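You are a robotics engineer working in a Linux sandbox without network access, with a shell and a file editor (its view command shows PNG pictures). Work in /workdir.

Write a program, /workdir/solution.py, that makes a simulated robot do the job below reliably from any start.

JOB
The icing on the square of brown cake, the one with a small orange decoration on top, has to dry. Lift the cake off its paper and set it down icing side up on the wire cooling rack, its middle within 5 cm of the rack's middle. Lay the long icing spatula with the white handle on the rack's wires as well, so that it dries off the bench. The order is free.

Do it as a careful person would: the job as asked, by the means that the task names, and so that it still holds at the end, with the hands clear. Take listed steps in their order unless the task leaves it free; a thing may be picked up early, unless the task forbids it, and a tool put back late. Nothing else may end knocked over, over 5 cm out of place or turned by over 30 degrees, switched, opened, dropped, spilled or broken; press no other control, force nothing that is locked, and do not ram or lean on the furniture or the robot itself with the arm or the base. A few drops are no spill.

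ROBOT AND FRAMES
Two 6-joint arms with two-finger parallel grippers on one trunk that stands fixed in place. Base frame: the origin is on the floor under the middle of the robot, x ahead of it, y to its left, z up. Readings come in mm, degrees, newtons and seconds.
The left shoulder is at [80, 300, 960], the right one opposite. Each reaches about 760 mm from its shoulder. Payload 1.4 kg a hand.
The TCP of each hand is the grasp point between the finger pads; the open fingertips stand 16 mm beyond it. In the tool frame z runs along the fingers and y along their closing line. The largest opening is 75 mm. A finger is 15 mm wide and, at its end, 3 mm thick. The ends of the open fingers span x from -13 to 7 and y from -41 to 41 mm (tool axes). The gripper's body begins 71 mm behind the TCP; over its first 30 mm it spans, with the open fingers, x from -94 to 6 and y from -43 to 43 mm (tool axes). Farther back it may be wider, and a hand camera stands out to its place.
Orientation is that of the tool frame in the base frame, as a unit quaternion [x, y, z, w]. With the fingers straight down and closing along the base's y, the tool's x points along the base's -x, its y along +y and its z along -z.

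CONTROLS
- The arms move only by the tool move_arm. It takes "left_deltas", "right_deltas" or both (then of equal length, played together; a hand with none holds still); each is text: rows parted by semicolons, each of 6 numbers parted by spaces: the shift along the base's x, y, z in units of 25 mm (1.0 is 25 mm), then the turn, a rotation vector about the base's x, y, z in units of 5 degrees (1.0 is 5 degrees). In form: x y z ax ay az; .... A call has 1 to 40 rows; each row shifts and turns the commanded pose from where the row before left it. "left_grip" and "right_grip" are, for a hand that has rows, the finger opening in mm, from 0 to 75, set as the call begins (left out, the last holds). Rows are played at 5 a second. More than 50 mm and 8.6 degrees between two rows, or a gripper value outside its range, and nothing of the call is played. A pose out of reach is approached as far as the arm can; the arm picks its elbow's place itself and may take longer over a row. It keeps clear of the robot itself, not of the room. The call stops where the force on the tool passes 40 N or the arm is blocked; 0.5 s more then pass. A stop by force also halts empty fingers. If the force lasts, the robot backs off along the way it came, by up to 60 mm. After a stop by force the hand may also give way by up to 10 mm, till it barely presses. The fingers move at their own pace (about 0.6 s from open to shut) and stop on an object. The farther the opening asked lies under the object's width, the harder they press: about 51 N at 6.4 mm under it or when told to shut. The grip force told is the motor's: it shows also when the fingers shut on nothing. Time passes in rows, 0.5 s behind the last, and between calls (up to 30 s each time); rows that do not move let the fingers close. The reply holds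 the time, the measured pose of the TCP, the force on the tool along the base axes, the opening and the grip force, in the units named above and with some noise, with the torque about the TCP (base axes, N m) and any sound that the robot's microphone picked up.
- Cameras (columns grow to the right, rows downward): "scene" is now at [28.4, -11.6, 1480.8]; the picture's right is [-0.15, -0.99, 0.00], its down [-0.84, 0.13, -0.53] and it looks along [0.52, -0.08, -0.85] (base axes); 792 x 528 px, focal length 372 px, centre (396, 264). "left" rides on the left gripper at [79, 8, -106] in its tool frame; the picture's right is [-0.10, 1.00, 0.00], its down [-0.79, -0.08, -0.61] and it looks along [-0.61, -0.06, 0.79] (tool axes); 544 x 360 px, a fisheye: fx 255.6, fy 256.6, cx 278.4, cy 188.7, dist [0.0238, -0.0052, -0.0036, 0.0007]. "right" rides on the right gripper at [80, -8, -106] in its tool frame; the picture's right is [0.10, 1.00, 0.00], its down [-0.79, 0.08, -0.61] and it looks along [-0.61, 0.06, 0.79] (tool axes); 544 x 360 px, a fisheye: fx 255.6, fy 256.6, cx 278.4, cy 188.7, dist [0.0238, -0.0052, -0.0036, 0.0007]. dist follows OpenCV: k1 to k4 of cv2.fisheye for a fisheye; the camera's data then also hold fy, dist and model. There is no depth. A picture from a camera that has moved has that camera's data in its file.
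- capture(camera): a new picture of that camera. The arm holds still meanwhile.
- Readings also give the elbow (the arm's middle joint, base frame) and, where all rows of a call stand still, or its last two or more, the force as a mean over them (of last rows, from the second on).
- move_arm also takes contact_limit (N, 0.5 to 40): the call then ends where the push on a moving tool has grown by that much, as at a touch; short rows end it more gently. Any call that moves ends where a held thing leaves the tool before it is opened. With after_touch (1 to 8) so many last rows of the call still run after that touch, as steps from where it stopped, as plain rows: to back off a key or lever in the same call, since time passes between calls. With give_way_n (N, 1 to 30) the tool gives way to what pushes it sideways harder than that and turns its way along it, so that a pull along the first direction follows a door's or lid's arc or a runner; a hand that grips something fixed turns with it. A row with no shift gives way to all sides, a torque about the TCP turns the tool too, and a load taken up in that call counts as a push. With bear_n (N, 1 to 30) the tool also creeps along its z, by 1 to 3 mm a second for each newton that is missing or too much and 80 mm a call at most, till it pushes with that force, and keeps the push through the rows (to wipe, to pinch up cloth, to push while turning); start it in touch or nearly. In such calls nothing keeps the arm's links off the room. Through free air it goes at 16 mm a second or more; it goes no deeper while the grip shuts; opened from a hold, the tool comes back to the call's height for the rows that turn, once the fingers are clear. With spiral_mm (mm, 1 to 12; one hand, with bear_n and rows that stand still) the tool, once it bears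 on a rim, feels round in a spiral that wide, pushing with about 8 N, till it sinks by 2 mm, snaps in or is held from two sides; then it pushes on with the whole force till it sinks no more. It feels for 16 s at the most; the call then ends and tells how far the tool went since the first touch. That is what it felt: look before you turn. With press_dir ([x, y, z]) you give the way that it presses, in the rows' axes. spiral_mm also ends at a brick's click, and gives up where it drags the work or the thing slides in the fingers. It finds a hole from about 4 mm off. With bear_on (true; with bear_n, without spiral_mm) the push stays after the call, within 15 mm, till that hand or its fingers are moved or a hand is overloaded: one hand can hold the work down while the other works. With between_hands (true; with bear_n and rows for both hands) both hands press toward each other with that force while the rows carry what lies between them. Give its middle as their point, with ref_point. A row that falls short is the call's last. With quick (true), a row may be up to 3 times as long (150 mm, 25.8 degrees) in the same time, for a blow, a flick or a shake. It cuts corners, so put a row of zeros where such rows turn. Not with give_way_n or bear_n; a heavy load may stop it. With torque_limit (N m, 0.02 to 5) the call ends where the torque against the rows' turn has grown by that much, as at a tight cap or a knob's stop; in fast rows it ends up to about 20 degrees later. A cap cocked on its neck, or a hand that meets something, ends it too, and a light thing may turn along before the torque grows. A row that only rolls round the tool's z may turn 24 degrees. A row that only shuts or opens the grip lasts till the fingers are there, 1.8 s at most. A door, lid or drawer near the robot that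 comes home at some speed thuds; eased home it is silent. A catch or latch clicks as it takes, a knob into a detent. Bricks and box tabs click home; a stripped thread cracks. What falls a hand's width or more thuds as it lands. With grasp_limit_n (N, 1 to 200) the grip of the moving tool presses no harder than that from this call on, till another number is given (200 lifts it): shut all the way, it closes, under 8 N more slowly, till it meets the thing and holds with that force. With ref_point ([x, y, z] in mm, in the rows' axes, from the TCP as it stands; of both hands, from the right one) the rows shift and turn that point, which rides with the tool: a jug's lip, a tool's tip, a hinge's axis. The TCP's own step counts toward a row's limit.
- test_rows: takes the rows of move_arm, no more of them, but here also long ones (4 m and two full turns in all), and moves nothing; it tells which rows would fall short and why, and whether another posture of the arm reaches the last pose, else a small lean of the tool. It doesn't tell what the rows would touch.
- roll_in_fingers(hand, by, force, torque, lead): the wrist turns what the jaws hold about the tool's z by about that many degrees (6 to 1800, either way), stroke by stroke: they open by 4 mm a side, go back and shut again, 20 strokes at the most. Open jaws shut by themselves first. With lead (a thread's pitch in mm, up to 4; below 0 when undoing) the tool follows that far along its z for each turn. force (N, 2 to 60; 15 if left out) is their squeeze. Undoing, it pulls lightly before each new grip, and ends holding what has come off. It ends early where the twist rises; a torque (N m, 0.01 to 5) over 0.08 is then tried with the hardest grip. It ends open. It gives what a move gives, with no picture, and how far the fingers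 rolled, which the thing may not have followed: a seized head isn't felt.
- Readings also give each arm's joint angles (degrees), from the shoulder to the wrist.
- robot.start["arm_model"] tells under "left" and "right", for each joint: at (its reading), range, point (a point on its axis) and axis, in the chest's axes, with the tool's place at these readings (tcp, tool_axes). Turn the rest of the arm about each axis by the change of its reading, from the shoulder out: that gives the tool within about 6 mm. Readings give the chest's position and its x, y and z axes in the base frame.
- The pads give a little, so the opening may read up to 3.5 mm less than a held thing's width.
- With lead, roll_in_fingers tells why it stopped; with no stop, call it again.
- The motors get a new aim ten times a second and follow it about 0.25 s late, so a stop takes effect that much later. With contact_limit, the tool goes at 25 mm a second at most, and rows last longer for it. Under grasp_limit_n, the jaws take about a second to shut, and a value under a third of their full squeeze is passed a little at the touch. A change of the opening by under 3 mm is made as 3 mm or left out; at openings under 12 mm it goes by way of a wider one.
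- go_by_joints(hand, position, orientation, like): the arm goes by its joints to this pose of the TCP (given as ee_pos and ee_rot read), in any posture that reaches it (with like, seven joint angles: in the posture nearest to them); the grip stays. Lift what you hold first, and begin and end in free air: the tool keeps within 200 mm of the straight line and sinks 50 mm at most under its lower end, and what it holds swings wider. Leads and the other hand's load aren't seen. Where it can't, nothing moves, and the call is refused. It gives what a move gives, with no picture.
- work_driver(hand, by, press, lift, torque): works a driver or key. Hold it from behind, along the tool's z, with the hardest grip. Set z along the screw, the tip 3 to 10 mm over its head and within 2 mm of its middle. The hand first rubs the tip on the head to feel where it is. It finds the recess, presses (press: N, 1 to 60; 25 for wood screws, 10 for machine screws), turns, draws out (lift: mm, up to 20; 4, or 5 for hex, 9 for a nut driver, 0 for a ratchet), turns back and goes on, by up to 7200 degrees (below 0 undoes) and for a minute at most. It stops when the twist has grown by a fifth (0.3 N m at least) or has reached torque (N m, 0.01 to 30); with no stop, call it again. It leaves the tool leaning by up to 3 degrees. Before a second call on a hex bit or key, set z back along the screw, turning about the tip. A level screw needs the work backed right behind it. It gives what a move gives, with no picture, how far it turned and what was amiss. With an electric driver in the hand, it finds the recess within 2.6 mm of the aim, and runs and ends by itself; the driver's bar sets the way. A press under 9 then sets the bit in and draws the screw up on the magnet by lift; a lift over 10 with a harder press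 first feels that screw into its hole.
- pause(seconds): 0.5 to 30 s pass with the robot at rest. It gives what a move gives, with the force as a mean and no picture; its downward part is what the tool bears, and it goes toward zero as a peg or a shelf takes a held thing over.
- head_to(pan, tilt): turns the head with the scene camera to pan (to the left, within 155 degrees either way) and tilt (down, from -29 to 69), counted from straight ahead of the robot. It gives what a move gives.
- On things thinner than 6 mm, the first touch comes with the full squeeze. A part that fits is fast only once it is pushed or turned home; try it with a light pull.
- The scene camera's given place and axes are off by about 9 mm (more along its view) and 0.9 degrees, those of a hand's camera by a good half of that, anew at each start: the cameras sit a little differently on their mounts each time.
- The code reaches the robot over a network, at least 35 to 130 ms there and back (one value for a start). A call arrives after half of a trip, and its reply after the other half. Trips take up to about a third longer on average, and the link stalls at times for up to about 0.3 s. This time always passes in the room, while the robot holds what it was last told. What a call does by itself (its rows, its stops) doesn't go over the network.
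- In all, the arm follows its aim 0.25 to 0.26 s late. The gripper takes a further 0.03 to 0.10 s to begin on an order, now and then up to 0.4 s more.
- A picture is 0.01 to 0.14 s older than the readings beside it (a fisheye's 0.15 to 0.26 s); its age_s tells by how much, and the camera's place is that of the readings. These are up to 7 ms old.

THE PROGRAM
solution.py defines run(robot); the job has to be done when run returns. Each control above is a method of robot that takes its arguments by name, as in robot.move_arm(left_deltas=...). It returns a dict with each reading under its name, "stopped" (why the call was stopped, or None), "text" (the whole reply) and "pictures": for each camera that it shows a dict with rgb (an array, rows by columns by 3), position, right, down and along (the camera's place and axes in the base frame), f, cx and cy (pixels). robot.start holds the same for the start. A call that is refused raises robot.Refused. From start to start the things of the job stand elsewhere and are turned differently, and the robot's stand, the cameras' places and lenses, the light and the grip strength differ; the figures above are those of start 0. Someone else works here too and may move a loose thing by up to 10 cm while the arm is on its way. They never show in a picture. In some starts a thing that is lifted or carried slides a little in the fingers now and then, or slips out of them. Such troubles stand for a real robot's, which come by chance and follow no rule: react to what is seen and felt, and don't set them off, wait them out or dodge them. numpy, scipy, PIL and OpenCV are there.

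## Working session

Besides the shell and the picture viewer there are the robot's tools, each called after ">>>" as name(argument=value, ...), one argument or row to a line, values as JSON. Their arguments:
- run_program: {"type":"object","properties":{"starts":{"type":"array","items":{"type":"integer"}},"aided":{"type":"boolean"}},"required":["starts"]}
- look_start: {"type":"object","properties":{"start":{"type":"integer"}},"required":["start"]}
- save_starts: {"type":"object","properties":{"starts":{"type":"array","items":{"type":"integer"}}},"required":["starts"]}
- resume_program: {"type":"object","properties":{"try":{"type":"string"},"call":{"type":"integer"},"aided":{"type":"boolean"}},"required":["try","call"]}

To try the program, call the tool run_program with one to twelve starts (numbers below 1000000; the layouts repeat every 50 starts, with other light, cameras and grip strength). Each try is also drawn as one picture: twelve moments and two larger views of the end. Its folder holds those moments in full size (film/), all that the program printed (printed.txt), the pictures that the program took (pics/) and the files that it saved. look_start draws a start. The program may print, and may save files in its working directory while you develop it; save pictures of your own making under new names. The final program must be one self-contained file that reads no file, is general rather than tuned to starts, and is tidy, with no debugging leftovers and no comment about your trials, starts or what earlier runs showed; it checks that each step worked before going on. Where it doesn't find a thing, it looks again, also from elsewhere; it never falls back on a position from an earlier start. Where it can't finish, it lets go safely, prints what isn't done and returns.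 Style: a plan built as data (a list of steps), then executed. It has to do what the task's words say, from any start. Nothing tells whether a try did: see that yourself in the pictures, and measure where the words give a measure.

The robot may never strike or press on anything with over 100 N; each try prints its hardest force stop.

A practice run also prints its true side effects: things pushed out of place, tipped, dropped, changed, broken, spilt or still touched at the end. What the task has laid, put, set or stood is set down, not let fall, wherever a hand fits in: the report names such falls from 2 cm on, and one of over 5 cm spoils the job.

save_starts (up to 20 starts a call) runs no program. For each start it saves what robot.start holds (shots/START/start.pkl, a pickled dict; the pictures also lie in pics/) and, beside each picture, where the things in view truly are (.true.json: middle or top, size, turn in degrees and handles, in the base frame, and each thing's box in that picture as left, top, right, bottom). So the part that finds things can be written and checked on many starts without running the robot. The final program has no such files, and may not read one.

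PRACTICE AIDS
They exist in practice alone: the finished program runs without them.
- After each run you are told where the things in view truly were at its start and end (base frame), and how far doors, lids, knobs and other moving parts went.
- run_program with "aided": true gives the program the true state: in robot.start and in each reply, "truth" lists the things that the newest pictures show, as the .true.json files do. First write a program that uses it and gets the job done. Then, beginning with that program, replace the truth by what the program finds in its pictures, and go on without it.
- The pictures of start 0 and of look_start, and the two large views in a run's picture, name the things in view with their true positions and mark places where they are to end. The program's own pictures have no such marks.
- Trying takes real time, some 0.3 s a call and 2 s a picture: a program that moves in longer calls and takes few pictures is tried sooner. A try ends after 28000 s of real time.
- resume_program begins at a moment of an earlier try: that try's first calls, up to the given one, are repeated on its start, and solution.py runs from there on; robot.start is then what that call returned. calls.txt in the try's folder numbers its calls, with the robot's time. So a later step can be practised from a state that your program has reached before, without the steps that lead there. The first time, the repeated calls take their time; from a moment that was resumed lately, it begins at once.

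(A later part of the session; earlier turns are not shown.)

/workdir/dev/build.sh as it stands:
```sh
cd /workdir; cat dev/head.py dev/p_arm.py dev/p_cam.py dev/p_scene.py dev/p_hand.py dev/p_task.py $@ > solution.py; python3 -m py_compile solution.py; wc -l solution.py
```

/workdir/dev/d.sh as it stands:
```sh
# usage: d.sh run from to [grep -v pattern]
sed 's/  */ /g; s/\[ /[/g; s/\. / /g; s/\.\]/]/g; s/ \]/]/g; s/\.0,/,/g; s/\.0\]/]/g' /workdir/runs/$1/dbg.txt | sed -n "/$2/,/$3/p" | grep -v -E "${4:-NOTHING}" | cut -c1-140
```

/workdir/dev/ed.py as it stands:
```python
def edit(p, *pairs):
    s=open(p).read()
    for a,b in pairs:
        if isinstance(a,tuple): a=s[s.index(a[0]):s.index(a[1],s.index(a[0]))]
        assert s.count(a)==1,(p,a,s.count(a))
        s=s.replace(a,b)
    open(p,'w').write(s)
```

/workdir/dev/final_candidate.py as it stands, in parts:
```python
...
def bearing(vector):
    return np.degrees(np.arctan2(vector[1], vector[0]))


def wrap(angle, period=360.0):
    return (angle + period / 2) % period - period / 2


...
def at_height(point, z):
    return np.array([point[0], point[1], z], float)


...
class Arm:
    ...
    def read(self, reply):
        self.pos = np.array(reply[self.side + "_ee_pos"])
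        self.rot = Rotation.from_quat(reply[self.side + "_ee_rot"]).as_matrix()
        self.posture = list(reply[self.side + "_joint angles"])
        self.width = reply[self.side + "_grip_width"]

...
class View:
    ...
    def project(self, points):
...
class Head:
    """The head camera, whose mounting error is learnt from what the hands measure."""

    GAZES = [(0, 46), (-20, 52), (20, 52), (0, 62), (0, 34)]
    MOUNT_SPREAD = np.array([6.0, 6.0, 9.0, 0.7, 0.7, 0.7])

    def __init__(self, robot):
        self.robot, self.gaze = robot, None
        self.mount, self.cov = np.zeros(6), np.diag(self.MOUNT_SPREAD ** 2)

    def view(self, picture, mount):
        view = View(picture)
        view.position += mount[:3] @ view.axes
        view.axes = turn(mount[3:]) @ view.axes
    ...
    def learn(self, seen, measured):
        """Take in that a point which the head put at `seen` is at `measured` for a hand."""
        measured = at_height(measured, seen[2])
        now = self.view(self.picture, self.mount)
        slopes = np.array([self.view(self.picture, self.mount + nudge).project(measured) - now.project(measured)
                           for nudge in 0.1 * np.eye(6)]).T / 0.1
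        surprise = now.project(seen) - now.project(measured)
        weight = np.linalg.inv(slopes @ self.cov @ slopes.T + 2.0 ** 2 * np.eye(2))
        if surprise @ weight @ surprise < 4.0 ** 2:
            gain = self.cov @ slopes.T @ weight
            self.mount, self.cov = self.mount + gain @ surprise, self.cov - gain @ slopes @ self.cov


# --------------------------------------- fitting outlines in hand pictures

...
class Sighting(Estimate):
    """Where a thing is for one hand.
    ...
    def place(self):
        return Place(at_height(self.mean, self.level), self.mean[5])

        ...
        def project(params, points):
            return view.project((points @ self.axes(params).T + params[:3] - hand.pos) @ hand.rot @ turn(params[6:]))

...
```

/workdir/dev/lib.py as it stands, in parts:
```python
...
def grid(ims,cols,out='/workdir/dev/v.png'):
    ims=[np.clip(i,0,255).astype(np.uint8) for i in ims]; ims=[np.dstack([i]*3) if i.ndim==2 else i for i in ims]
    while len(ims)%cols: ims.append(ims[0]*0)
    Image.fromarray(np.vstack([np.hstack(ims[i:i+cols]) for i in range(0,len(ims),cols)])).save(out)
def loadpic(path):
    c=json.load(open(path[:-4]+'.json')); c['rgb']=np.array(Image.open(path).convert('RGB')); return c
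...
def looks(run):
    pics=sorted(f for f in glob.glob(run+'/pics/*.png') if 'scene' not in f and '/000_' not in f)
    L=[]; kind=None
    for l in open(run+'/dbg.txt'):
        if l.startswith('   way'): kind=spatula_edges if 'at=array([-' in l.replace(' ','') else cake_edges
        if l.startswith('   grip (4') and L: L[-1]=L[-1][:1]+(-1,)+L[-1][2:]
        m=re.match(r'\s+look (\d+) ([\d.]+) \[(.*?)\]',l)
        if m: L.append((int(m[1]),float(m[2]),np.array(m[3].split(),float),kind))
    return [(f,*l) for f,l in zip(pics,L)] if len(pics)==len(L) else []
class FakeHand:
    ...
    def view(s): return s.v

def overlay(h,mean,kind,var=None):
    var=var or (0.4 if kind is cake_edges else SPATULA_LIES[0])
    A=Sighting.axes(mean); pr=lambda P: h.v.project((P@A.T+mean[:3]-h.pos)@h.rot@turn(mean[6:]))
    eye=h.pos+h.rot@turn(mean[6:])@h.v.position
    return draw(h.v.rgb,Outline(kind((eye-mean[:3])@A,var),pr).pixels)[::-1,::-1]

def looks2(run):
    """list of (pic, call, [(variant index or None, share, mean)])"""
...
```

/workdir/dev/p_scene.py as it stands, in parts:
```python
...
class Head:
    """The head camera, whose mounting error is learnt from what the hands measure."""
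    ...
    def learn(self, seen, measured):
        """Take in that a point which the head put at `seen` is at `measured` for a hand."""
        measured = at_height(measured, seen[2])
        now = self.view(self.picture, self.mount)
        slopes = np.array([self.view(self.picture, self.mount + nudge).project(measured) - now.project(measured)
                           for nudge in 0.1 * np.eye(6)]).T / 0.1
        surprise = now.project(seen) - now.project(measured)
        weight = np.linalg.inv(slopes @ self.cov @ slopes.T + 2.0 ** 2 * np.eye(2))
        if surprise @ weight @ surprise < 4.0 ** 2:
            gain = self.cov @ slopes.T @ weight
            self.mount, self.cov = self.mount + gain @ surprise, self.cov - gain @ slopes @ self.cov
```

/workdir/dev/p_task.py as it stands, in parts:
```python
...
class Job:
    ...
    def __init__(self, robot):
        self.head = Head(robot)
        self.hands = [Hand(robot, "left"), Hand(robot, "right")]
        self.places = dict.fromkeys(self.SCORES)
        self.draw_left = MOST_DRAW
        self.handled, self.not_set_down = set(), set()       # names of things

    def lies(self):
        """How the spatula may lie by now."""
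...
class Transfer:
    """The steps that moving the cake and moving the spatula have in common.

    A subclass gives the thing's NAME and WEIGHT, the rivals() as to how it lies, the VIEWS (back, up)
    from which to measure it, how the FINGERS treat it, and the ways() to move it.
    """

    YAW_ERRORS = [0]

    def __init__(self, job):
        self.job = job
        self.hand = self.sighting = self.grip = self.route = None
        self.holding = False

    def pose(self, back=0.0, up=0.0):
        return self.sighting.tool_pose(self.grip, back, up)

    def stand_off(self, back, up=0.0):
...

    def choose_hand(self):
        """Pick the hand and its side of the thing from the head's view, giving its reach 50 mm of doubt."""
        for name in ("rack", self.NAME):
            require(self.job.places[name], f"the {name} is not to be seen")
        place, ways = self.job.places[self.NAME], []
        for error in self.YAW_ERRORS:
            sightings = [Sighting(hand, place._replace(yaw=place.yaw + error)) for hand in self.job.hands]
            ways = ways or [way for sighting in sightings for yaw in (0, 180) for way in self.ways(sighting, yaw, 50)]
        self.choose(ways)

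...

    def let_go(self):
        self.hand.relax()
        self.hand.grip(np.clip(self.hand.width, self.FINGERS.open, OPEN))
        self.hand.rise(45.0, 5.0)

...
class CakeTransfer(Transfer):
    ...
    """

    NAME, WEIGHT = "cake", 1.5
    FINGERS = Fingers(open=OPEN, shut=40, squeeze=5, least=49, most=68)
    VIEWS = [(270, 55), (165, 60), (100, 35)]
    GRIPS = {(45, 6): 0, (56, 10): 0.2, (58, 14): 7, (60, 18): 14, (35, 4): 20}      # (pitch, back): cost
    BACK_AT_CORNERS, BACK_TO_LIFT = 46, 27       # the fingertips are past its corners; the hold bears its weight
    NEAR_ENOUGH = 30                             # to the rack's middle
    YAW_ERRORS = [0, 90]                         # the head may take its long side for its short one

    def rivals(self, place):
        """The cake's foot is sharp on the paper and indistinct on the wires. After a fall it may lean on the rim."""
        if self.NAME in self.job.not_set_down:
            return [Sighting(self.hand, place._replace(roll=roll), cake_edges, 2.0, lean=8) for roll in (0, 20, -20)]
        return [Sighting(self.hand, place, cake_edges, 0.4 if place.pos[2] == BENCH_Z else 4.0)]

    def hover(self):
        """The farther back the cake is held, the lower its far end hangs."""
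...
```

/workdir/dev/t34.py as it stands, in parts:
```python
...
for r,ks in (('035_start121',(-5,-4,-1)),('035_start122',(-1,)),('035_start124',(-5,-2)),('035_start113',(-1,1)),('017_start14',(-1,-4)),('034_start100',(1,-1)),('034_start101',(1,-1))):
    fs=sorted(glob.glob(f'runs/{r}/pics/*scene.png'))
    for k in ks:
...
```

>>> run_program(
  starts=[35,36,37,38,39,40,41,42,43,44,45,46],
)

```text
start 35: the program ran to its end; ended at 133 s after 70 calls; force stops 0; side effects: none; picture: runs/043_start35/film.png
truly, at the start (base frame, mm): pumpkin cake middle [773.0, 353.0, 925.0]; cooling rack top [628.0, 47.0, 918.0], turned -173.0 degrees; icing spatula middle [693.0, -219.0, 915.0], turned -3.0 degrees; cooling rack middle [628.0, 47.0, 909.0], turned -173.0 degrees; flour sack middle [455.0, 540.0, 553.0], turned -90.0 degrees
truly, at the end (base frame, mm): pumpkin cake middle [635.0, 39.0, 942.0]; icing spatula middle [642.0, -42.0, 933.0], turned 2.0 degrees; cinnamon roll middle [502.0, 739.0, 929.0]
done: the cake stands icing side up on the middle of the rack
done: the spatula lies on the rack's wires

start 36: the program ran to its end; ended at 162 s after 85 calls; force stops 0; side effects: none; picture: runs/043_start36/film.png
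truly, at the start (base frame, mm): pumpkin cake middle [773.0, 303.0, 925.0]; cooling rack top [562.0, 16.0, 918.0], turned -94.0 degrees; icing spatula middle [562.0, -264.0, 915.0], turned -10.0 degrees; cooling rack middle [562.0, 16.0, 909.0], turned -94.0 degrees; flour sack middle [455.0, 490.0, 553.0], turned -90.0 degrees; cinnamon roll middle [502.0, 689.0, 929.0]
truly, at the end (base frame, mm): pumpkin cake middle [561.0, 9.0, 942.0]; icing spatula middle [649.0, -5.0, 933.0], turned 62.0 degrees; cinnamon roll middle [502.0, 689.0, 929.0]
done: the cake stands icing side up on the middle of the rack
done: the spatula lies on the rack's wires

start 37: the program ran to its end; ended at 166 s after 89 calls; force stops 0; side effects: none; picture: runs/043_start37/film.png
truly, at the start (base frame, mm): pumpkin cake middle [773.0, 253.0, 925.0]; cooling rack top [591.0, -108.0, 918.0], turned 156.0 degrees; icing spatula middle [712.0, -376.0, 915.0], turned 8.0 degrees; cooling rack middle [591.0, -108.0, 909.0], turned 156.0 degrees; flour sack middle [455.0, 440.0, 553.0], turned -90.0 degrees; cinnamon roll middle [502.0, 639.0, 929.0]; icing crumb middle [686.0, 451.0, 901.0], turned -10.0 degrees
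truly, at the end (base frame, mm): pumpkin cake middle [597.0, -94.0, 942.0]; cooling rack top [591.0, -108.0, 918.0], turned 155.0 degrees; icing spatula middle [567.0, -182.0, 933.0], turned -19.0 degrees; cinnamon roll middle [502.0, 639.0, 929.0]; cinnamon roll middle [505.0, 783.0, 929.0]
done: the cake stands icing side up on the middle of the rack
done: the spatula lies on the rack's wires

start 38: the program ran to its end; ended at 1110 s after 613 calls; force stops 0; side effects: none; picture: runs/043_start38/film.png
truly, at the start (base frame, mm): pumpkin cake middle [773.0, 203.0, 925.0]; cooling rack top [699.0, -211.0, 918.0], turned -173.0 degrees; icing spatula middle [583.0, -455.0, 915.0], turned -16.0 degrees; cinnamon roll middle [502.0, 589.0, 929.0]; flour sack middle [455.0, 390.0, 553.0], turned -90.0 degrees; cooling rack middle [699.0, -211.0, 909.0], turned -173.0 degrees
truly, at the end (base frame, mm): pumpkin cake middle [597.0, -117.0, 942.0]; cooling rack top [708.0, -176.0, 918.0], turned -175.0 degrees; icing spatula middle [715.0, -344.0, 914.0], turned 0.0 degrees; cinnamon roll middle [502.0, 589.0, 929.0]; cinnamon roll middle [505.0, 733.0, 929.0]
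draw_near: a finger pushes the cake
take: the fingers have not closed on the cake
take: the fingers have not closed on the cake
take: the fingers have not closed on the cake
take: the fingers have not closed on the cake
take: the fingers have not closed on the cake
draw_near: the hand's camera does not show the cake where it was
measure: the hand's camera does not show the cake where it was
measure: the hand's camera does not show the cake where it was
measure: the hand's camera does not show the spatula where it was
lift: stopped in row 10 (right hand): the held thing left the tool; the commanded pose is now the measured one
NOT done: the cake stands icing side up on the middle of the rack
NOT done: the spatula lies on the rack's wires

start 39: the program ran to its end; ended at 185 s after 94 calls; force stops 0; side effects: none; picture: runs/043_start39/film.png
truly, at the start (base frame, mm): pumpkin cake middle [773.0, 303.0, 925.0]; cooling rack top [669.0, -45.0, 918.0], turned 123.0 degrees; icing spatula middle [575.0, -375.0, 915.0], turned -21.0 degrees; flour sack middle [455.0, 490.0, 553.0], turned -90.0 degrees; cinnamon roll middle [502.0, 689.0, 929.0]; cooling rack middle [669.0, -45.0, 909.0], turned 123.0 degrees
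truly, at the end (base frame, mm): pumpkin cake middle [674.0, -47.0, 942.0]; cooling rack top [669.0, -45.0, 918.0], turned 123.0 degrees; icing spatula middle [637.0, -137.0, 933.0], turned -47.0 degrees; cinnamon roll middle [502.0, 689.0, 929.0]
lift: stopped in row 10 (right hand): the held thing left the tool; the commanded pose is now the measured one
done: the cake stands icing side up on the middle of the rack
done: the spatula lies on the rack's wires

start 40: the program ran to its end; ended at 220 s after 132 calls; force stops 0; side effects: none; picture: runs/043_start40/film.png
truly, at the start (base frame, mm): pumpkin cake middle [773.0, 253.0, 925.0]; cooling rack top [536.0, 10.0, 918.0], turned 3.0 degrees; icing spatula middle [597.0, -376.0, 915.0], turned -11.0 degrees; cooling rack middle [536.0, 10.0, 909.0], turned 3.0 degrees; flour sack middle [455.0, 440.0, 553.0], turned -90.0 degrees; cinnamon roll middle [502.0, 639.0, 929.0]; icing crumb middle [686.0, 451.0, 901.0], turned -10.0 degrees
truly, at the end (base frame, mm): pumpkin cake middle [551.0, 9.0, 942.0]; icing spatula middle [546.0, -80.0, 932.0], turned -3.0 degrees; cinnamon roll middle [502.0, 639.0, 929.0]; cinnamon roll middle [505.0, 783.0, 929.0]
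lift: stopped in row 11 (right hand): the held thing left the tool; the commanded pose is now the measured one
measure: the hand's camera does not show the spatula where it was
done: the cake stands icing side up on the middle of the rack
done: the spatula lies on the rack's wires

start 41: the program ran to its end; ended at 117 s after 74 calls; force stops 0; side effects: none; picture: runs/043_start41/film.png
truly, at the start (base frame, mm): pumpkin cake middle [723.0, 353.0, 925.0]; cooling rack top [514.0, 30.0, 918.0], turned -8.0 degrees; icing spatula middle [647.0, -286.0, 915.0], turned 6.0 degrees; cooling rack middle [514.0, 30.0, 909.0], turned -8.0 degrees
truly, at the end (base frame, mm): pumpkin cake middle [518.0, 29.0, 942.0]; icing spatula middle [521.0, -61.0, 933.0], turned -7.0 degrees; cinnamon roll middle [452.0, 739.0, 929.0]
done: the cake stands icing side up on the middle of the rack
done: the spatula lies on the rack's wires

start 42: the program ran to its end; ended at 151 s after 80 calls; force stops 0; side effects: none; picture: runs/043_start42/film.png
truly, at the start (base frame, mm): pumpkin cake middle [773.0, 303.0, 925.0]; cooling rack top [651.0, -10.0, 918.0], turned 93.0 degrees; icing spatula middle [665.0, -368.0, 915.0], turned -34.0 degrees; flour sack middle [455.0, 490.0, 553.0], turned -90.0 degrees; cinnamon roll middle [502.0, 689.0, 929.0]
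truly, at the end (base frame, mm): pumpkin cake middle [651.0, -11.0, 942.0]; cooling rack top [651.0, -10.0, 918.0], turned 93.0 degrees; icing spatula middle [673.0, -127.0, 933.0], turned -35.0 degrees; cinnamon roll middle [502.0, 689.0, 929.0]
done: the cake stands icing side up on the middle of the rack
done: the spatula lies on the rack's wires

start 43: the program ran to its end; ended at 166 s after 90 calls; force stops 0; side effects: none; picture: runs/043_start43/film.png
truly, at the start (base frame, mm): pumpkin cake middle [773.0, 253.0, 925.0]; cooling rack top [574.0, -10.0, 918.0], turned 11.0 degrees; icing spatula middle [500.0, -348.0, 915.0], turned -117.0 degrees; flour sack middle [455.0, 440.0, 553.0], turned -90.0 degrees; cinnamon roll middle [502.0, 639.0, 929.0]; cooling rack middle [574.0, -10.0, 909.0], turned 11.0 degrees
truly, at the end (base frame, mm): pumpkin cake middle [565.0, -6.0, 942.0]; cooling rack top [574.0, -10.0, 918.0], turned 11.0 degrees; icing spatula middle [582.0, -95.0, 933.0], turned -163.0 degrees; cinnamon roll middle [502.0, 639.0, 929.0]; cinnamon roll middle [505.0, 783.0, 929.0]
done: the cake stands icing side up on the middle of the rack
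done: the spatula lies on the rack's wires

start 44: the program ran to its end; ended at 146 s after 74 calls; force stops 0; side effects: none; picture: runs/043_start44/film.png
truly, at the start (base frame, mm): pumpkin cake middle [723.0, 353.0, 925.0]; cooling rack top [541.0, -21.0, 918.0], turned 131.0 degrees; icing spatula middle [573.0, -308.0, 915.0], turned -6.0 degrees; cooling rack middle [541.0, -21.0, 909.0], turned 131.0 degrees
truly, at the end (base frame, mm): pumpkin cake middle [541.0, -19.0, 942.0]; cooling rack top [541.0, -21.0, 918.0], turned 131.0 degrees; icing spatula middle [489.0, -94.0, 933.0], turned -42.0 degrees; cinnamon roll middle [452.0, 739.0, 929.0]
done: the cake stands icing side up on the middle of the rack
done: the spatula lies on the rack's wires

start 45: the program ran to its end; ended at 119 s after 67 calls; force stops 0; side effects: none; picture: runs/043_start45/film.png
truly, at the start (base frame, mm): pumpkin cake middle [723.0, 353.0, 925.0]; cooling rack top [635.0, 43.0, 918.0], turned -76.0 degrees; icing spatula middle [686.0, -294.0, 915.0], turned -20.0 degrees; cooling rack middle [635.0, 43.0, 909.0], turned -76.0 degrees
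truly, at the end (base frame, mm): pumpkin cake middle [635.0, 43.0, 942.0]; icing spatula middle [685.0, -73.0, 933.0], turned -23.0 degrees; cinnamon roll middle [452.0, 739.0, 929.0]
done: the cake stands icing side up on the middle of the rack
done: the spatula lies on the rack's wires

start 46: the program ran to its end; ended at 165 s after 89 calls; force stops 0; side effects: none; picture: runs/043_start46/film.png
truly, at the start (base frame, mm): pumpkin cake middle [773.0, 303.0, 925.0]; cooling rack top [606.0, -6.0, 918.0], turned 78.0 degrees; icing spatula middle [601.0, -337.0, 915.0], turned -20.0 degrees; flour sack middle [455.0, 490.0, 553.0], turned -90.0 degrees; cooling rack middle [606.0, -6.0, 909.0], turned 78.0 degrees; cinnamon roll middle [502.0, 689.0, 929.0]
truly, at the end (base frame, mm): pumpkin cake middle [607.0, -18.0, 942.0]; icing spatula middle [629.0, -115.0, 933.0], turned 17.0 degrees; cinnamon roll middle [502.0, 689.0, 929.0]
done: the cake stands icing side up on the middle of the rack
done: the spatula lies on the rack's wires
```

```bash
cd /workdir; sh dev/build.sh dev/x_dbg.py
```

```text
1252 solution.py
```

>>> run_program(
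  starts=[38,88,138],
  aided=true,
)

```text
start 38: the program ran to its end; ended at 874 s after 552 calls; force stops 0; side effects: cake square on the floor; picture: runs/044_start38/film.png
truly, at the start (base frame, mm): pumpkin cake middle [773.0, 203.0, 925.0]; cooling rack top [699.0, -211.0, 918.0], turned -173.0 degrees; icing spatula middle [583.0, -455.0, 915.0], turned -16.0 degrees; cinnamon roll middle [502.0, 589.0, 929.0]; flour sack middle [455.0, 390.0, 553.0], turned -90.0 degrees; cooling rack middle [699.0, -211.0, 909.0], turned -173.0 degrees
truly, at the end (base frame, mm): pumpkin cake middle [278.0, -438.0, 40.0]; cooling rack top [701.0, -212.0, 918.0], turned -173.0 degrees; icing spatula middle [708.0, -345.0, 933.0], turned -4.0 degrees; cinnamon roll middle [502.0, 589.0, 929.0]; cinnamon roll middle [505.0, 733.0, 929.0]
draw_near: a finger pushes the cake
choose_hand: the cake is not to be seen
choose_hand: the cake is not to be seen
choose_hand: the cake is not to be seen
choose_hand: the cake is not to be seen
choose_hand: the cake is not to be seen
choose_hand: the cake is not to be seen
choose_hand: the cake is not to be seen
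choose_hand: the cake is not to be seen
carry: stopped in row 8 (right hand): the held thing left the tool; the commanded pose is now the measured one
carry: stopped in row 4 (right hand): the held thing left the tool; the commanded pose is now the measured one
reach_round: the hand's camera does not show the spatula where it was
take: stopped in row 3 (right hand): the held thing left the tool; the commanded pose is now the measured one
NOT done: the cake stands icing side up on the middle of the rack
NOT done: the spatula lies on the rack's wires

start 88: the program ran to its end; ended at 240 s after 125 calls; force stops 0; side effects: none; picture: runs/044_start88/film.png
truly, at the start (base frame, mm): pumpkin cake middle [773.0, 203.0, 925.0]; cooling rack top [699.0, -211.0, 918.0], turned -173.0 degrees; icing spatula middle [583.0, -455.0, 915.0], turned -16.0 degrees; cinnamon roll middle [502.0, 589.0, 929.0]; flour sack middle [455.0, 390.0, 553.0], turned -90.0 degrees; cooling rack middle [699.0, -211.0, 909.0], turned -173.0 degrees
truly, at the end (base frame, mm): pumpkin cake middle [705.0, -214.0, 942.0]; cooling rack top [699.0, -211.0, 918.0], turned -173.0 degrees; icing spatula middle [716.0, -308.0, 933.0], turned 4.0 degrees; cinnamon roll middle [502.0, 589.0, 929.0]; cinnamon roll middle [505.0, 733.0, 929.0]
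done: the cake stands icing side up on the middle of the rack
done: the spatula lies on the rack's wires

start 138: the program ran to its end; ended at 232 s after 124 calls; force stops 0; side effects: none; picture: runs/044_start138/film.png
truly, at the start (base frame, mm): pumpkin cake middle [773.0, 203.0, 925.0]; cooling rack top [699.0, -211.0, 918.0], turned -173.0 degrees; icing spatula middle [583.0, -455.0, 915.0], turned -16.0 degrees; cinnamon roll middle [502.0, 589.0, 929.0]; flour sack middle [455.0, 390.0, 553.0], turned -90.0 degrees; cooling rack middle [699.0, -211.0, 909.0], turned -173.0 degrees
truly, at the end (base frame, mm): pumpkin cake middle [695.0, -214.0, 942.0]; cooling rack top [699.0, -211.0, 918.0], turned -173.0 degrees; icing spatula middle [710.0, -307.0, 933.0], turned 5.0 degrees; cinnamon roll middle [502.0, 589.0, 929.0]; cinnamon roll middle [505.0, 733.0, 929.0]
done: the cake stands icing side up on the middle of the rack
done: the spatula lies on the rack's wires
```

>>> save_starts(
  starts=[38,88,138],
)

```text
shots/38: start.pkl, pics/000_scene.true.json, pics/000_right.true.json, pics/000_left.true.json
shots/88: start.pkl, pics/000_scene.true.json, pics/000_right.true.json, pics/000_left.true.json
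shots/138: start.pkl, pics/000_scene.true.json, pics/000_right.true.json, pics/000_left.true.json
```

```bash
cd /workdir; sh dev/d.sh 044_start38 '^CARRY' '^ZZZ' ' spat|learn' | sed "s/, 'tula.*//; s/, 'rack.*//" | awk '/^SURVEY/{n++} n<2{print} n==2{print; exit}' | cut -c1-125
```

```text
CARRY call 39 {'cake': [738, 206, 972]
 mv 41 l [559.5 -153.5 985.2] err [-0.2 1.4 0.1] [0.2 0.4 -0.1] el 31.2 w 59.1 0.18
CHECK_RACK call 41 {'cake': [579, -148, 965]
 rack [698 -221.5 918] 6 s0.41
SET_DOWN call 42 {'cake': [579, -148, 965]
 mv 43 l [562.2 -154.9 952.8] err [1.8 -0.6 8.9] [-0.8 -0.7 0] el 40.5 w 59.1 0.18
 mv 44 l [562.2 -154.9 948.8] err [3.6 -2.9 10.4] [-1.4 -1.5 0.1] el 41.9 w 59.3 0.19
 mv 45 l [562.2 -154.9 944.8] err [2.4 -3.2 14.2] [-1.6 -1.7 0] el 43.4 w 59.3 0.19
LET_GO call 45 {'cake': [586, -154, 942]
 grip (np.float64(75.0),) 75.0
 mv 49 l [562 -155.4 1003.8] err [-1.2 1.8 1.6] [0.1 0.1 -0.2] el 31.8 w 75.0 0.19
SURVEY call 49 {'cake': [586, -154, 942]
 mv 50 l [538.4 -145 1050] err [-0.4 1.2 -0.1] [0.2 0.2 0] el 32.2 w 75.0 0.22
 rack [698 -219 918] 6 s0.60
 cake [583.7 -157.6 918] 60 s0.97
CHOOSE_HAND call 53 {'cake': [586, -154, 942]
 way right Grip(at=array([0., 0., 25]), yaw=0, pitch=56, back=10) ['[698 -219 918] 7 s1.00']
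MEASURE call 53 
 mv 55 r [448.7 -391.4 998] err [0.2 -0.8 -1.3] [-0.3 -0.2 0.1] el 79.1 w 75.0 0.12
 look 56 0.91 [558 -193.1 918.8 -0 0 60.4 -0.6 -4.5 1.8] rel [-227.1 -3.4 77.8] [586, -154, 942]
 cake [583.7 -157.6 918] 60 s0.97
 mv 58 r [476.6 -336.6 1003.9] err [-1.4 0.6 -2.7] [0.3 0.5 0.1] el 82.0 w 75.0 0.13
 look 59 0.84 [566.7 -194.3 923.8 -0.1 0 60.5 0.5 -5.4 3.6] rel [-168.5 9.7 77.3] [586, -154, 942]
 mv 60 r [517.4 -281.3 983.9] err [-1.1 -0.5 0.1] [0.1 -0.2 0.2] el 80.8 w 75.0 0.20
 look 61 0.63 [573.2 -191.4 922 -0.1 0.1 59.7 1 -5.3 4.8] rel [-106.9 3.4 61.9] [586, -154, 942]
 rack [688.5 -248 918] 5 s0.56
 cake [573.5 -186.5 918] 58 s0.96
CHOOSE_WAY call 62 {'cake': [586, -154, 942]
 way right Grip(at=array([0., 0., 25]), yaw=0, pitch=56, back=10) ['[688.5 -248 918] 5 s1.00']
DRAW_NEAR call 62 
 mv 63 r [542.4 -244 948.1] err [-1.2 0.3 -0.9] [0.1 0.2 0.2] el 83.6 w 75.0 0.21
 look 64 0.55 [577.9 -184 913.2 -0.1 0.1 59.4 1 -4.2 4.8] rel [-70.1 1.1 33.8] [586, -154, 942]
 mv 65 r [546.8 -236.5 939.4] err [-1.7 1.6 -1.6] [0 0.2 0.1] el 86.0 w 75.0 0.14
 look 66 0.83 [579.9 -178.9 910.7 -0.1 0.1 59.4 0.9 -4.4 4.9] rel [-66 1.4 27.1] [586, -154, 942]
 mv 67 r [548.9 -231.4 936.8] err [0.2 0.3 0.6] [-0.1 -0.4 -0.2] el 85.9 w 75.0 0.10
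 look 68 0.85 [581.3 -176.9 910.6 -0.1 0.1 59.4 0.8 -4.5 5] rel [-63.1 0.1 26.7] [586, -154, 942]
 mv 69 r [557.9 -216.5 935.7] err [-0.6 -0.7 -0.2] [0 -0.1 -0.1] el 84.0 w 75.0 0.14
 look 70 0.84 [582.4 -174.1 909.8 -0.1 0.1 59.5 0.7 -4.6 5.1] rel [-49.9 -0.3 25.6] [586, -154, 942]
 mv 71 r [577.3 -182.7 934.9] err [-1.2 -0.4 -0.5] [0.2 0.1 -0.1] el 78.4 w 75.0 0.17
 look 72 0.74 [587.1 -178.4 912.8 -0 0 58.4 3 -5.3 6.4] rel [-9.8 6.9 21.6] [594, -145, 942]
FAILED
GIVE_UP call 72 {'cake': [594, -145, 942]
 grip (np.float64(75.0),) 75.0
 mv 77 r [575.9 -183.3 979] err [-1.9 -0.4 -8.4] [-0.2 0.9 -0.1] el 70.8 w 75.0 0.17
SURVEY call 77 {'cake': [588, -145, 954]
```

```bash
cd /workdir; cat > dev/t42.py <<'E'
exec(open('dev/lib.py').read())
ims=[]; cs=list(map(int,sys.argv[2:]))
for f,c,L in looks2('runs/'+sys.argv[1]):
    if c in cs: ims.append(overlay(FakeHand(f),L[0][2],cake_edges)[170:640,290:830])
grid(ims,min(3,len(ims)))
E
python3 dev/t42.py 044_start38 56 59 61 68 70 72
```

```text
(no output)
```

View /workdir/dev/v.png

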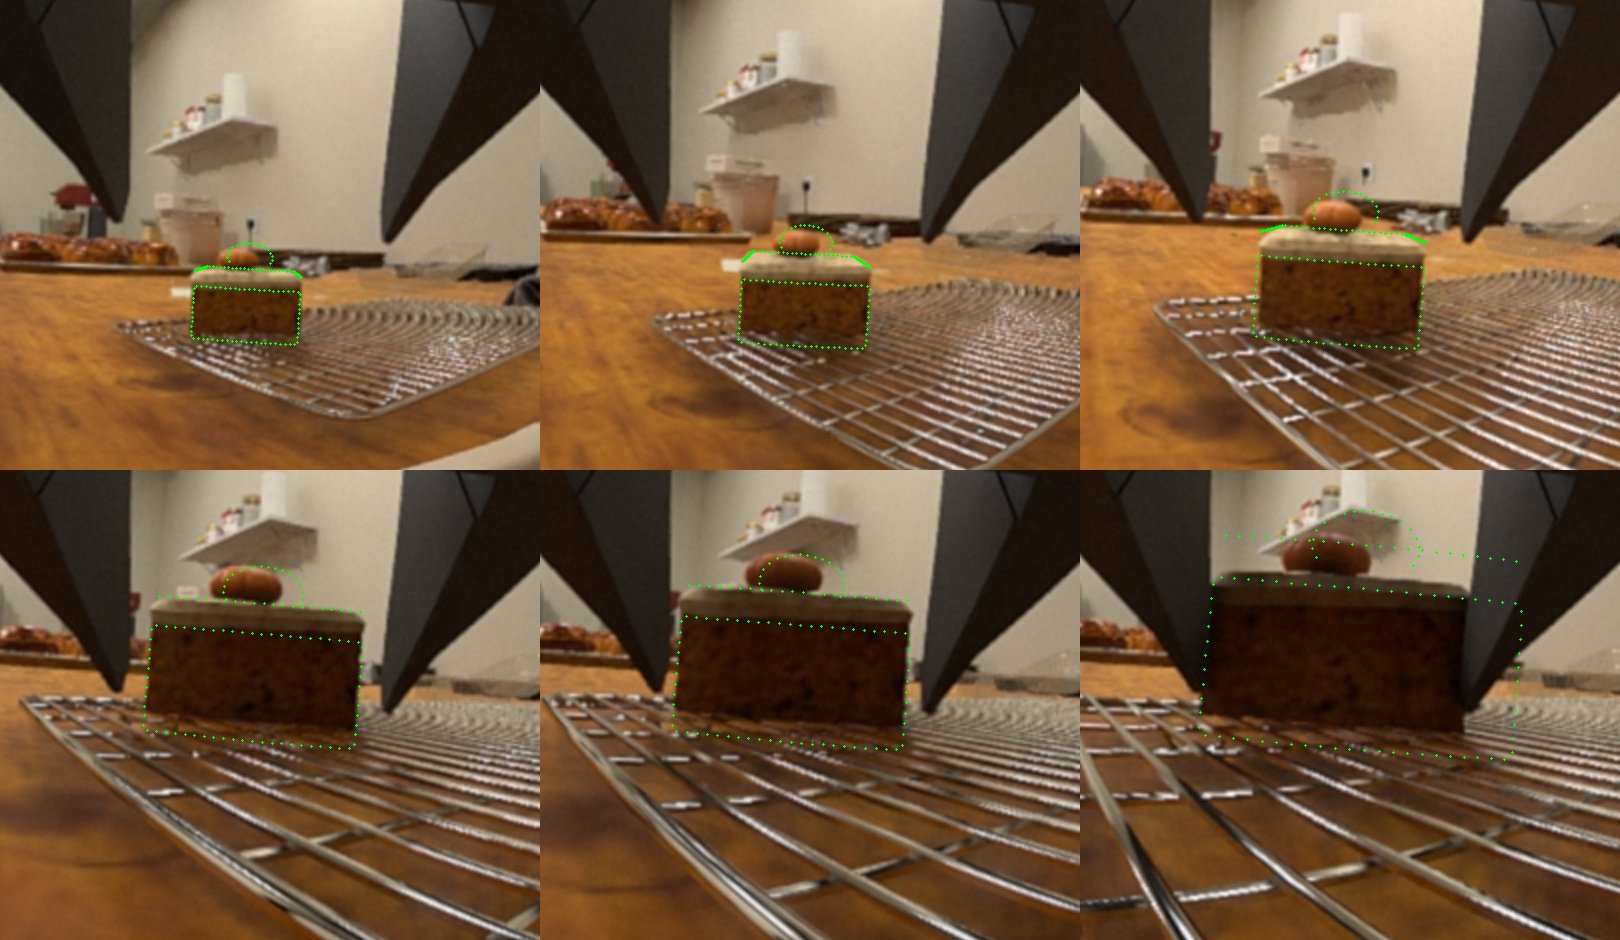

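```bash
cd /workdir; python3 - <<'E'
exec(open('dev/ed.py').read())
edit('dev/p_task.py',
('''    YAW_ERRORS = [0]

''',''),
('''    YAW_ERRORS = [0, 90]                         # the head may take its long side for its short one
''',''),
('''        for error in self.YAW_ERRORS:
            sightings = [Sighting(hand, place._replace(yaw=place.yaw + error)) for hand in self.job.hands]
''','''        for guess in self.yaws(place.yaw):
            sightings = [Sighting(hand, place._replace(yaw=guess)) for hand in self.job.hands]
'''),
('''    def choose_hand(self):
''','''    def yaws(self, seen):
        return [seen]

    def choose_hand(self):
'''),
('''    def rivals(self, place):
        """The cake''','''    def yaws(self, seen):
        """The head may take the cake's long side for its short one; a hand that has held it knows better."""
        held = self.job.held_at.get(self.NAME)
        return [seen, seen + 90] if held is None else [held + wrap(seen - held, 90)]

    def rivals(self, place):
        """The cake'''),
('''    def let_go(self):
''','''    def let_go(self):
        if self.hand.load:
            self.job.held_at[self.NAME] = bearing(self.hand.rot[:, 2])
'''),
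('''       # names of things
''','''       # names of things
        self.held_at = {}                                    # the hand's yaw when each thing last left it
'''))
edit('dev/p_scene.py',('surprise < 4.0 ** 2','surprise < 3.3 ** 2'))
E
cat > dev/t43.py <<'E'
# distribution of the head's calibration surprises
exec(open('dev/lib.py').read())
S=[]
for r in glob.glob('runs/0[34][0-9]_*'):
    try: L=[re.findall(r'\[(.*?)\]',l) for l in open(r+'/dbg.txt') if l.startswith('   learn')]
    except FileNotFoundError: continue
    h=Head(None); h.picture=loadpic(sorted(f for f in glob.glob(r+'/pics/*scene.png'))[2])
    for i,(a,b,_) in enumerate(L[:3]):
        a,b=[np.array(x.split(),float) for x in(a,b)]; m=at_height(b,a[2]); now=h.view(h.picture,h.mount)
        J=np.array([h.view(h.picture,h.mount+n).project(m)-now.project(m) for n in .1*np.eye(6)]).T/.1
        s=now.project(a)-now.project(m); S.append((round(float(np.sqrt(s@np.linalg.inv(J@h.cov@J.T+4*np.eye(2))@s)),1),i,r[5:].replace('_start',':'))); h.learn(a,b)
print(len(S),np.percentile([s[0] for s in S],[50,90,97]),sorted(S)[-14:])
E
python3 dev/t43.py; sh dev/build.sh dev/x_dbg.py
```

```text
211 [1.1  1.8  2.27] [(1.9, 1, '036:119'), (1.9, 1, '036:124'), (1.9, 1, '038:150'), (2.0, 0, '034:101'), (2.1, 1, '035:113'), (2.2, 1, '042:178'), (2.2, 1, '042:180'), (2.3, 0, '039:161'), (2.3, 1, '039:160'), (2.5, 1, '042:179'), (2.8, 0, '044:38'), (3.3, 2, '036:130'), (7.5, 1, '044:38'), (7.5, 2, '044:38')]
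1260 solution.py
```

>>> run_program(
  starts=[38,188,238,288,338,388,93,87],
  aided=true,
)

```text
start 38: the program ran to its end; ended at 235 s after 119 calls; force stops 0; side effects: none; picture: runs/046_start38/film.png
truly, at the start (base frame, mm): pumpkin cake middle [773.0, 203.0, 925.0]; cooling rack top [699.0, -211.0, 918.0], turned -173.0 degrees; icing spatula middle [583.0, -455.0, 915.0], turned -16.0 degrees; cinnamon roll middle [502.0, 589.0, 929.0]; flour sack middle [455.0, 390.0, 553.0], turned -90.0 degrees; cooling rack middle [699.0, -211.0, 909.0], turned -173.0 degrees
truly, at the end (base frame, mm): pumpkin cake middle [701.0, -221.0, 942.0]; cooling rack top [699.0, -211.0, 918.0], turned -173.0 degrees; icing spatula middle [713.0, -308.0, 933.0], turned 5.0 degrees; cinnamon roll middle [502.0, 589.0, 929.0]; cinnamon roll middle [505.0, 733.0, 929.0]
done: the cake stands icing side up on the middle of the rack
done: the spatula lies on the rack's wires

start 188: the program ran to its end; ended at 227 s after 128 calls; force stops 0; side effects: none; picture: runs/046_start188/film.png
truly, at the start (base frame, mm): pumpkin cake middle [773.0, 203.0, 925.0]; cooling rack top [699.0, -211.0, 918.0], turned -173.0 degrees; icing spatula middle [583.0, -455.0, 915.0], turned -16.0 degrees; cinnamon roll middle [502.0, 589.0, 929.0]; flour sack middle [455.0, 390.0, 553.0], turned -90.0 degrees; cooling rack middle [699.0, -211.0, 909.0], turned -173.0 degrees
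truly, at the end (base frame, mm): pumpkin cake middle [698.0, -212.0, 942.0]; cooling rack top [699.0, -211.0, 918.0], turned -173.0 degrees; icing spatula middle [712.0, -305.0, 933.0], turned 6.0 degrees; cinnamon roll middle [502.0, 589.0, 929.0]; cinnamon roll middle [505.0, 733.0, 929.0]
done: the cake stands icing side up on the middle of the rack
done: the spatula lies on the rack's wires

start 238: the program ran to its end; ended at 234 s after 128 calls; force stops 0; side effects: none; picture: runs/046_start238/film.png
truly, at the start (base frame, mm): pumpkin cake middle [773.0, 203.0, 925.0]; cooling rack top [699.0, -211.0, 918.0], turned -173.0 degrees; icing spatula middle [583.0, -455.0, 915.0], turned -16.0 degrees; cinnamon roll middle [502.0, 589.0, 929.0]; flour sack middle [455.0, 390.0, 553.0], turned -90.0 degrees; cooling rack middle [699.0, -211.0, 909.0], turned -173.0 degrees
truly, at the end (base frame, mm): pumpkin cake middle [706.0, -200.0, 942.0]; cooling rack top [699.0, -211.0, 918.0], turned -173.0 degrees; icing spatula middle [718.0, -302.0, 933.0], turned 0.0 degrees; cinnamon roll middle [502.0, 589.0, 929.0]; cinnamon roll middle [505.0, 733.0, 929.0]
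done: the cake stands icing side up on the middle of the rack
done: the spatula lies on the rack's wires

start 288: the program ran to its end; ended at 237 s after 121 calls; force stops 0; side effects: none; picture: runs/046_start288/film.png
truly, at the start (base frame, mm): pumpkin cake middle [773.0, 203.0, 925.0]; cooling rack top [699.0, -211.0, 918.0], turned -173.0 degrees; icing spatula middle [583.0, -455.0, 915.0], turned -16.0 degrees; cinnamon roll middle [502.0, 589.0, 929.0]; flour sack middle [455.0, 390.0, 553.0], turned -90.0 degrees; cooling rack middle [699.0, -211.0, 909.0], turned -173.0 degrees
truly, at the end (base frame, mm): pumpkin cake middle [696.0, -207.0, 942.0]; cooling rack top [699.0, -211.0, 918.0], turned -173.0 degrees; icing spatula middle [708.0, -304.0, 933.0], turned 6.0 degrees; cinnamon roll middle [502.0, 589.0, 929.0]; cinnamon roll middle [505.0, 733.0, 929.0]
done: the cake stands icing side up on the middle of the rack
done: the spatula lies on the rack's wires

start 338: the program ran to its end; ended at 240 s after 123 calls; force stops 0; side effects: none; picture: runs/046_start338/film.png
truly, at the start (base frame, mm): pumpkin cake middle [773.0, 203.0, 925.0]; cooling rack top [699.0, -211.0, 918.0], turned -173.0 degrees; icing spatula middle [583.0, -455.0, 915.0], turned -16.0 degrees; cinnamon roll middle [502.0, 589.0, 929.0]; flour sack middle [455.0, 390.0, 553.0], turned -90.0 degrees; cooling rack middle [699.0, -211.0, 909.0], turned -173.0 degrees
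truly, at the end (base frame, mm): pumpkin cake middle [697.0, -207.0, 942.0]; cooling rack top [699.0, -211.0, 918.0], turned -173.0 degrees; icing spatula middle [710.0, -304.0, 933.0], turned 5.0 degrees; cinnamon roll middle [502.0, 589.0, 929.0]; cinnamon roll middle [505.0, 733.0, 929.0]
done: the cake stands icing side up on the middle of the rack
done: the spatula lies on the rack's wires

start 388: the program ran to its end; ended at 238 s after 119 calls; force stops 0; side effects: none; picture: runs/046_start388/film.png
truly, at the start (base frame, mm): pumpkin cake middle [773.0, 203.0, 925.0]; cooling rack top [699.0, -211.0, 918.0], turned -173.0 degrees; icing spatula middle [583.0, -455.0, 915.0], turned -16.0 degrees; cinnamon roll middle [502.0, 589.0, 929.0]; flour sack middle [455.0, 390.0, 553.0], turned -90.0 degrees; cooling rack middle [699.0, -211.0, 909.0], turned -173.0 degrees
truly, at the end (base frame, mm): pumpkin cake middle [704.0, -208.0, 942.0]; cooling rack top [699.0, -211.0, 918.0], turned -173.0 degrees; icing spatula middle [711.0, -305.0, 933.0], turned 6.0 degrees; cinnamon roll middle [502.0, 589.0, 929.0]; cinnamon roll middle [505.0, 733.0, 929.0]
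done: the cake stands icing side up on the middle of the rack
done: the spatula lies on the rack's wires

start 93: the program ran to its end; ended at 154 s after 81 calls; force stops 0; side effects: none; picture: runs/046_start93/film.png
truly, at the start (base frame, mm): pumpkin cake middle [773.0, 253.0, 925.0]; cooling rack top [574.0, -10.0, 918.0], turned 11.0 degrees; icing spatula middle [500.0, -348.0, 915.0], turned -117.0 degrees; flour sack middle [455.0, 440.0, 553.0], turned -90.0 degrees; cinnamon roll middle [502.0, 639.0, 929.0]; cooling rack middle [574.0, -10.0, 909.0], turned 11.0 degrees
truly, at the end (base frame, mm): pumpkin cake middle [565.0, -3.0, 942.0]; cooling rack top [574.0, -10.0, 918.0], turned 11.0 degrees; icing spatula middle [581.0, -94.0, 933.0], turned -162.0 degrees; cinnamon roll middle [502.0, 639.0, 929.0]; cinnamon roll middle [505.0, 783.0, 929.0]
done: the cake stands icing side up on the middle of the rack
done: the spatula lies on the rack's wires

start 87: the program ran to its end; ended at 145 s after 82 calls; force stops 0; side effects: none; picture: runs/046_start87/film.png
truly, at the start (base frame, mm): pumpkin cake middle [773.0, 253.0, 925.0]; cooling rack top [591.0, -108.0, 918.0], turned 156.0 degrees; icing spatula middle [712.0, -376.0, 915.0], turned 8.0 degrees; cooling rack middle [591.0, -108.0, 909.0], turned 156.0 degrees; flour sack middle [455.0, 440.0, 553.0], turned -90.0 degrees; cinnamon roll middle [502.0, 639.0, 929.0]; icing crumb middle [686.0, 451.0, 901.0], turned -10.0 degrees
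truly, at the end (base frame, mm): pumpkin cake middle [596.0, -108.0, 942.0]; cooling rack top [591.0, -108.0, 918.0], turned 156.0 degrees; icing spatula middle [568.0, -198.0, 933.0], turned -24.0 degrees; cinnamon roll middle [502.0, 639.0, 929.0]
done: the cake stands icing side up on the middle of the rack
done: the spatula lies on the rack's wires
```

```bash
cd /workdir; python3 - <<'E'
exec(open('dev/ed.py').read())
edit('dev/p_scene.py',
('''        self.mount, self.cov = np.zeros(6), np.diag(self.MOUNT_SPREAD ** 2)
''','''        self.mount, self.cov = self.AS_GIVEN
'''),
('''    MOUNT_SPREAD = np.array([6.0, 6.0, 9.0, 0.7, 0.7, 0.7])
''','''    AS_GIVEN = np.zeros(6), np.diag(np.square([6.0, 6.0, 9.0, 0.7, 0.7, 0.7]))     # the error and its covariance
'''),
('''is at `measured` for a hand."""''','''is at `measured` for a hand.

        If that contradicts what was learnt before, neither is trusted.
        """'''),
('''self.cov - gain @ slopes @ self.cov
''','''self.cov - gain @ slopes @ self.cov
        else:
            self.mount, self.cov = self.AS_GIVEN
'''))
E
sh dev/build.sh; awk 'length>120{print FNR": "length}' solution.py; cp solution.py dev/final_candidate.py
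```

```text
1216 solution.py
```

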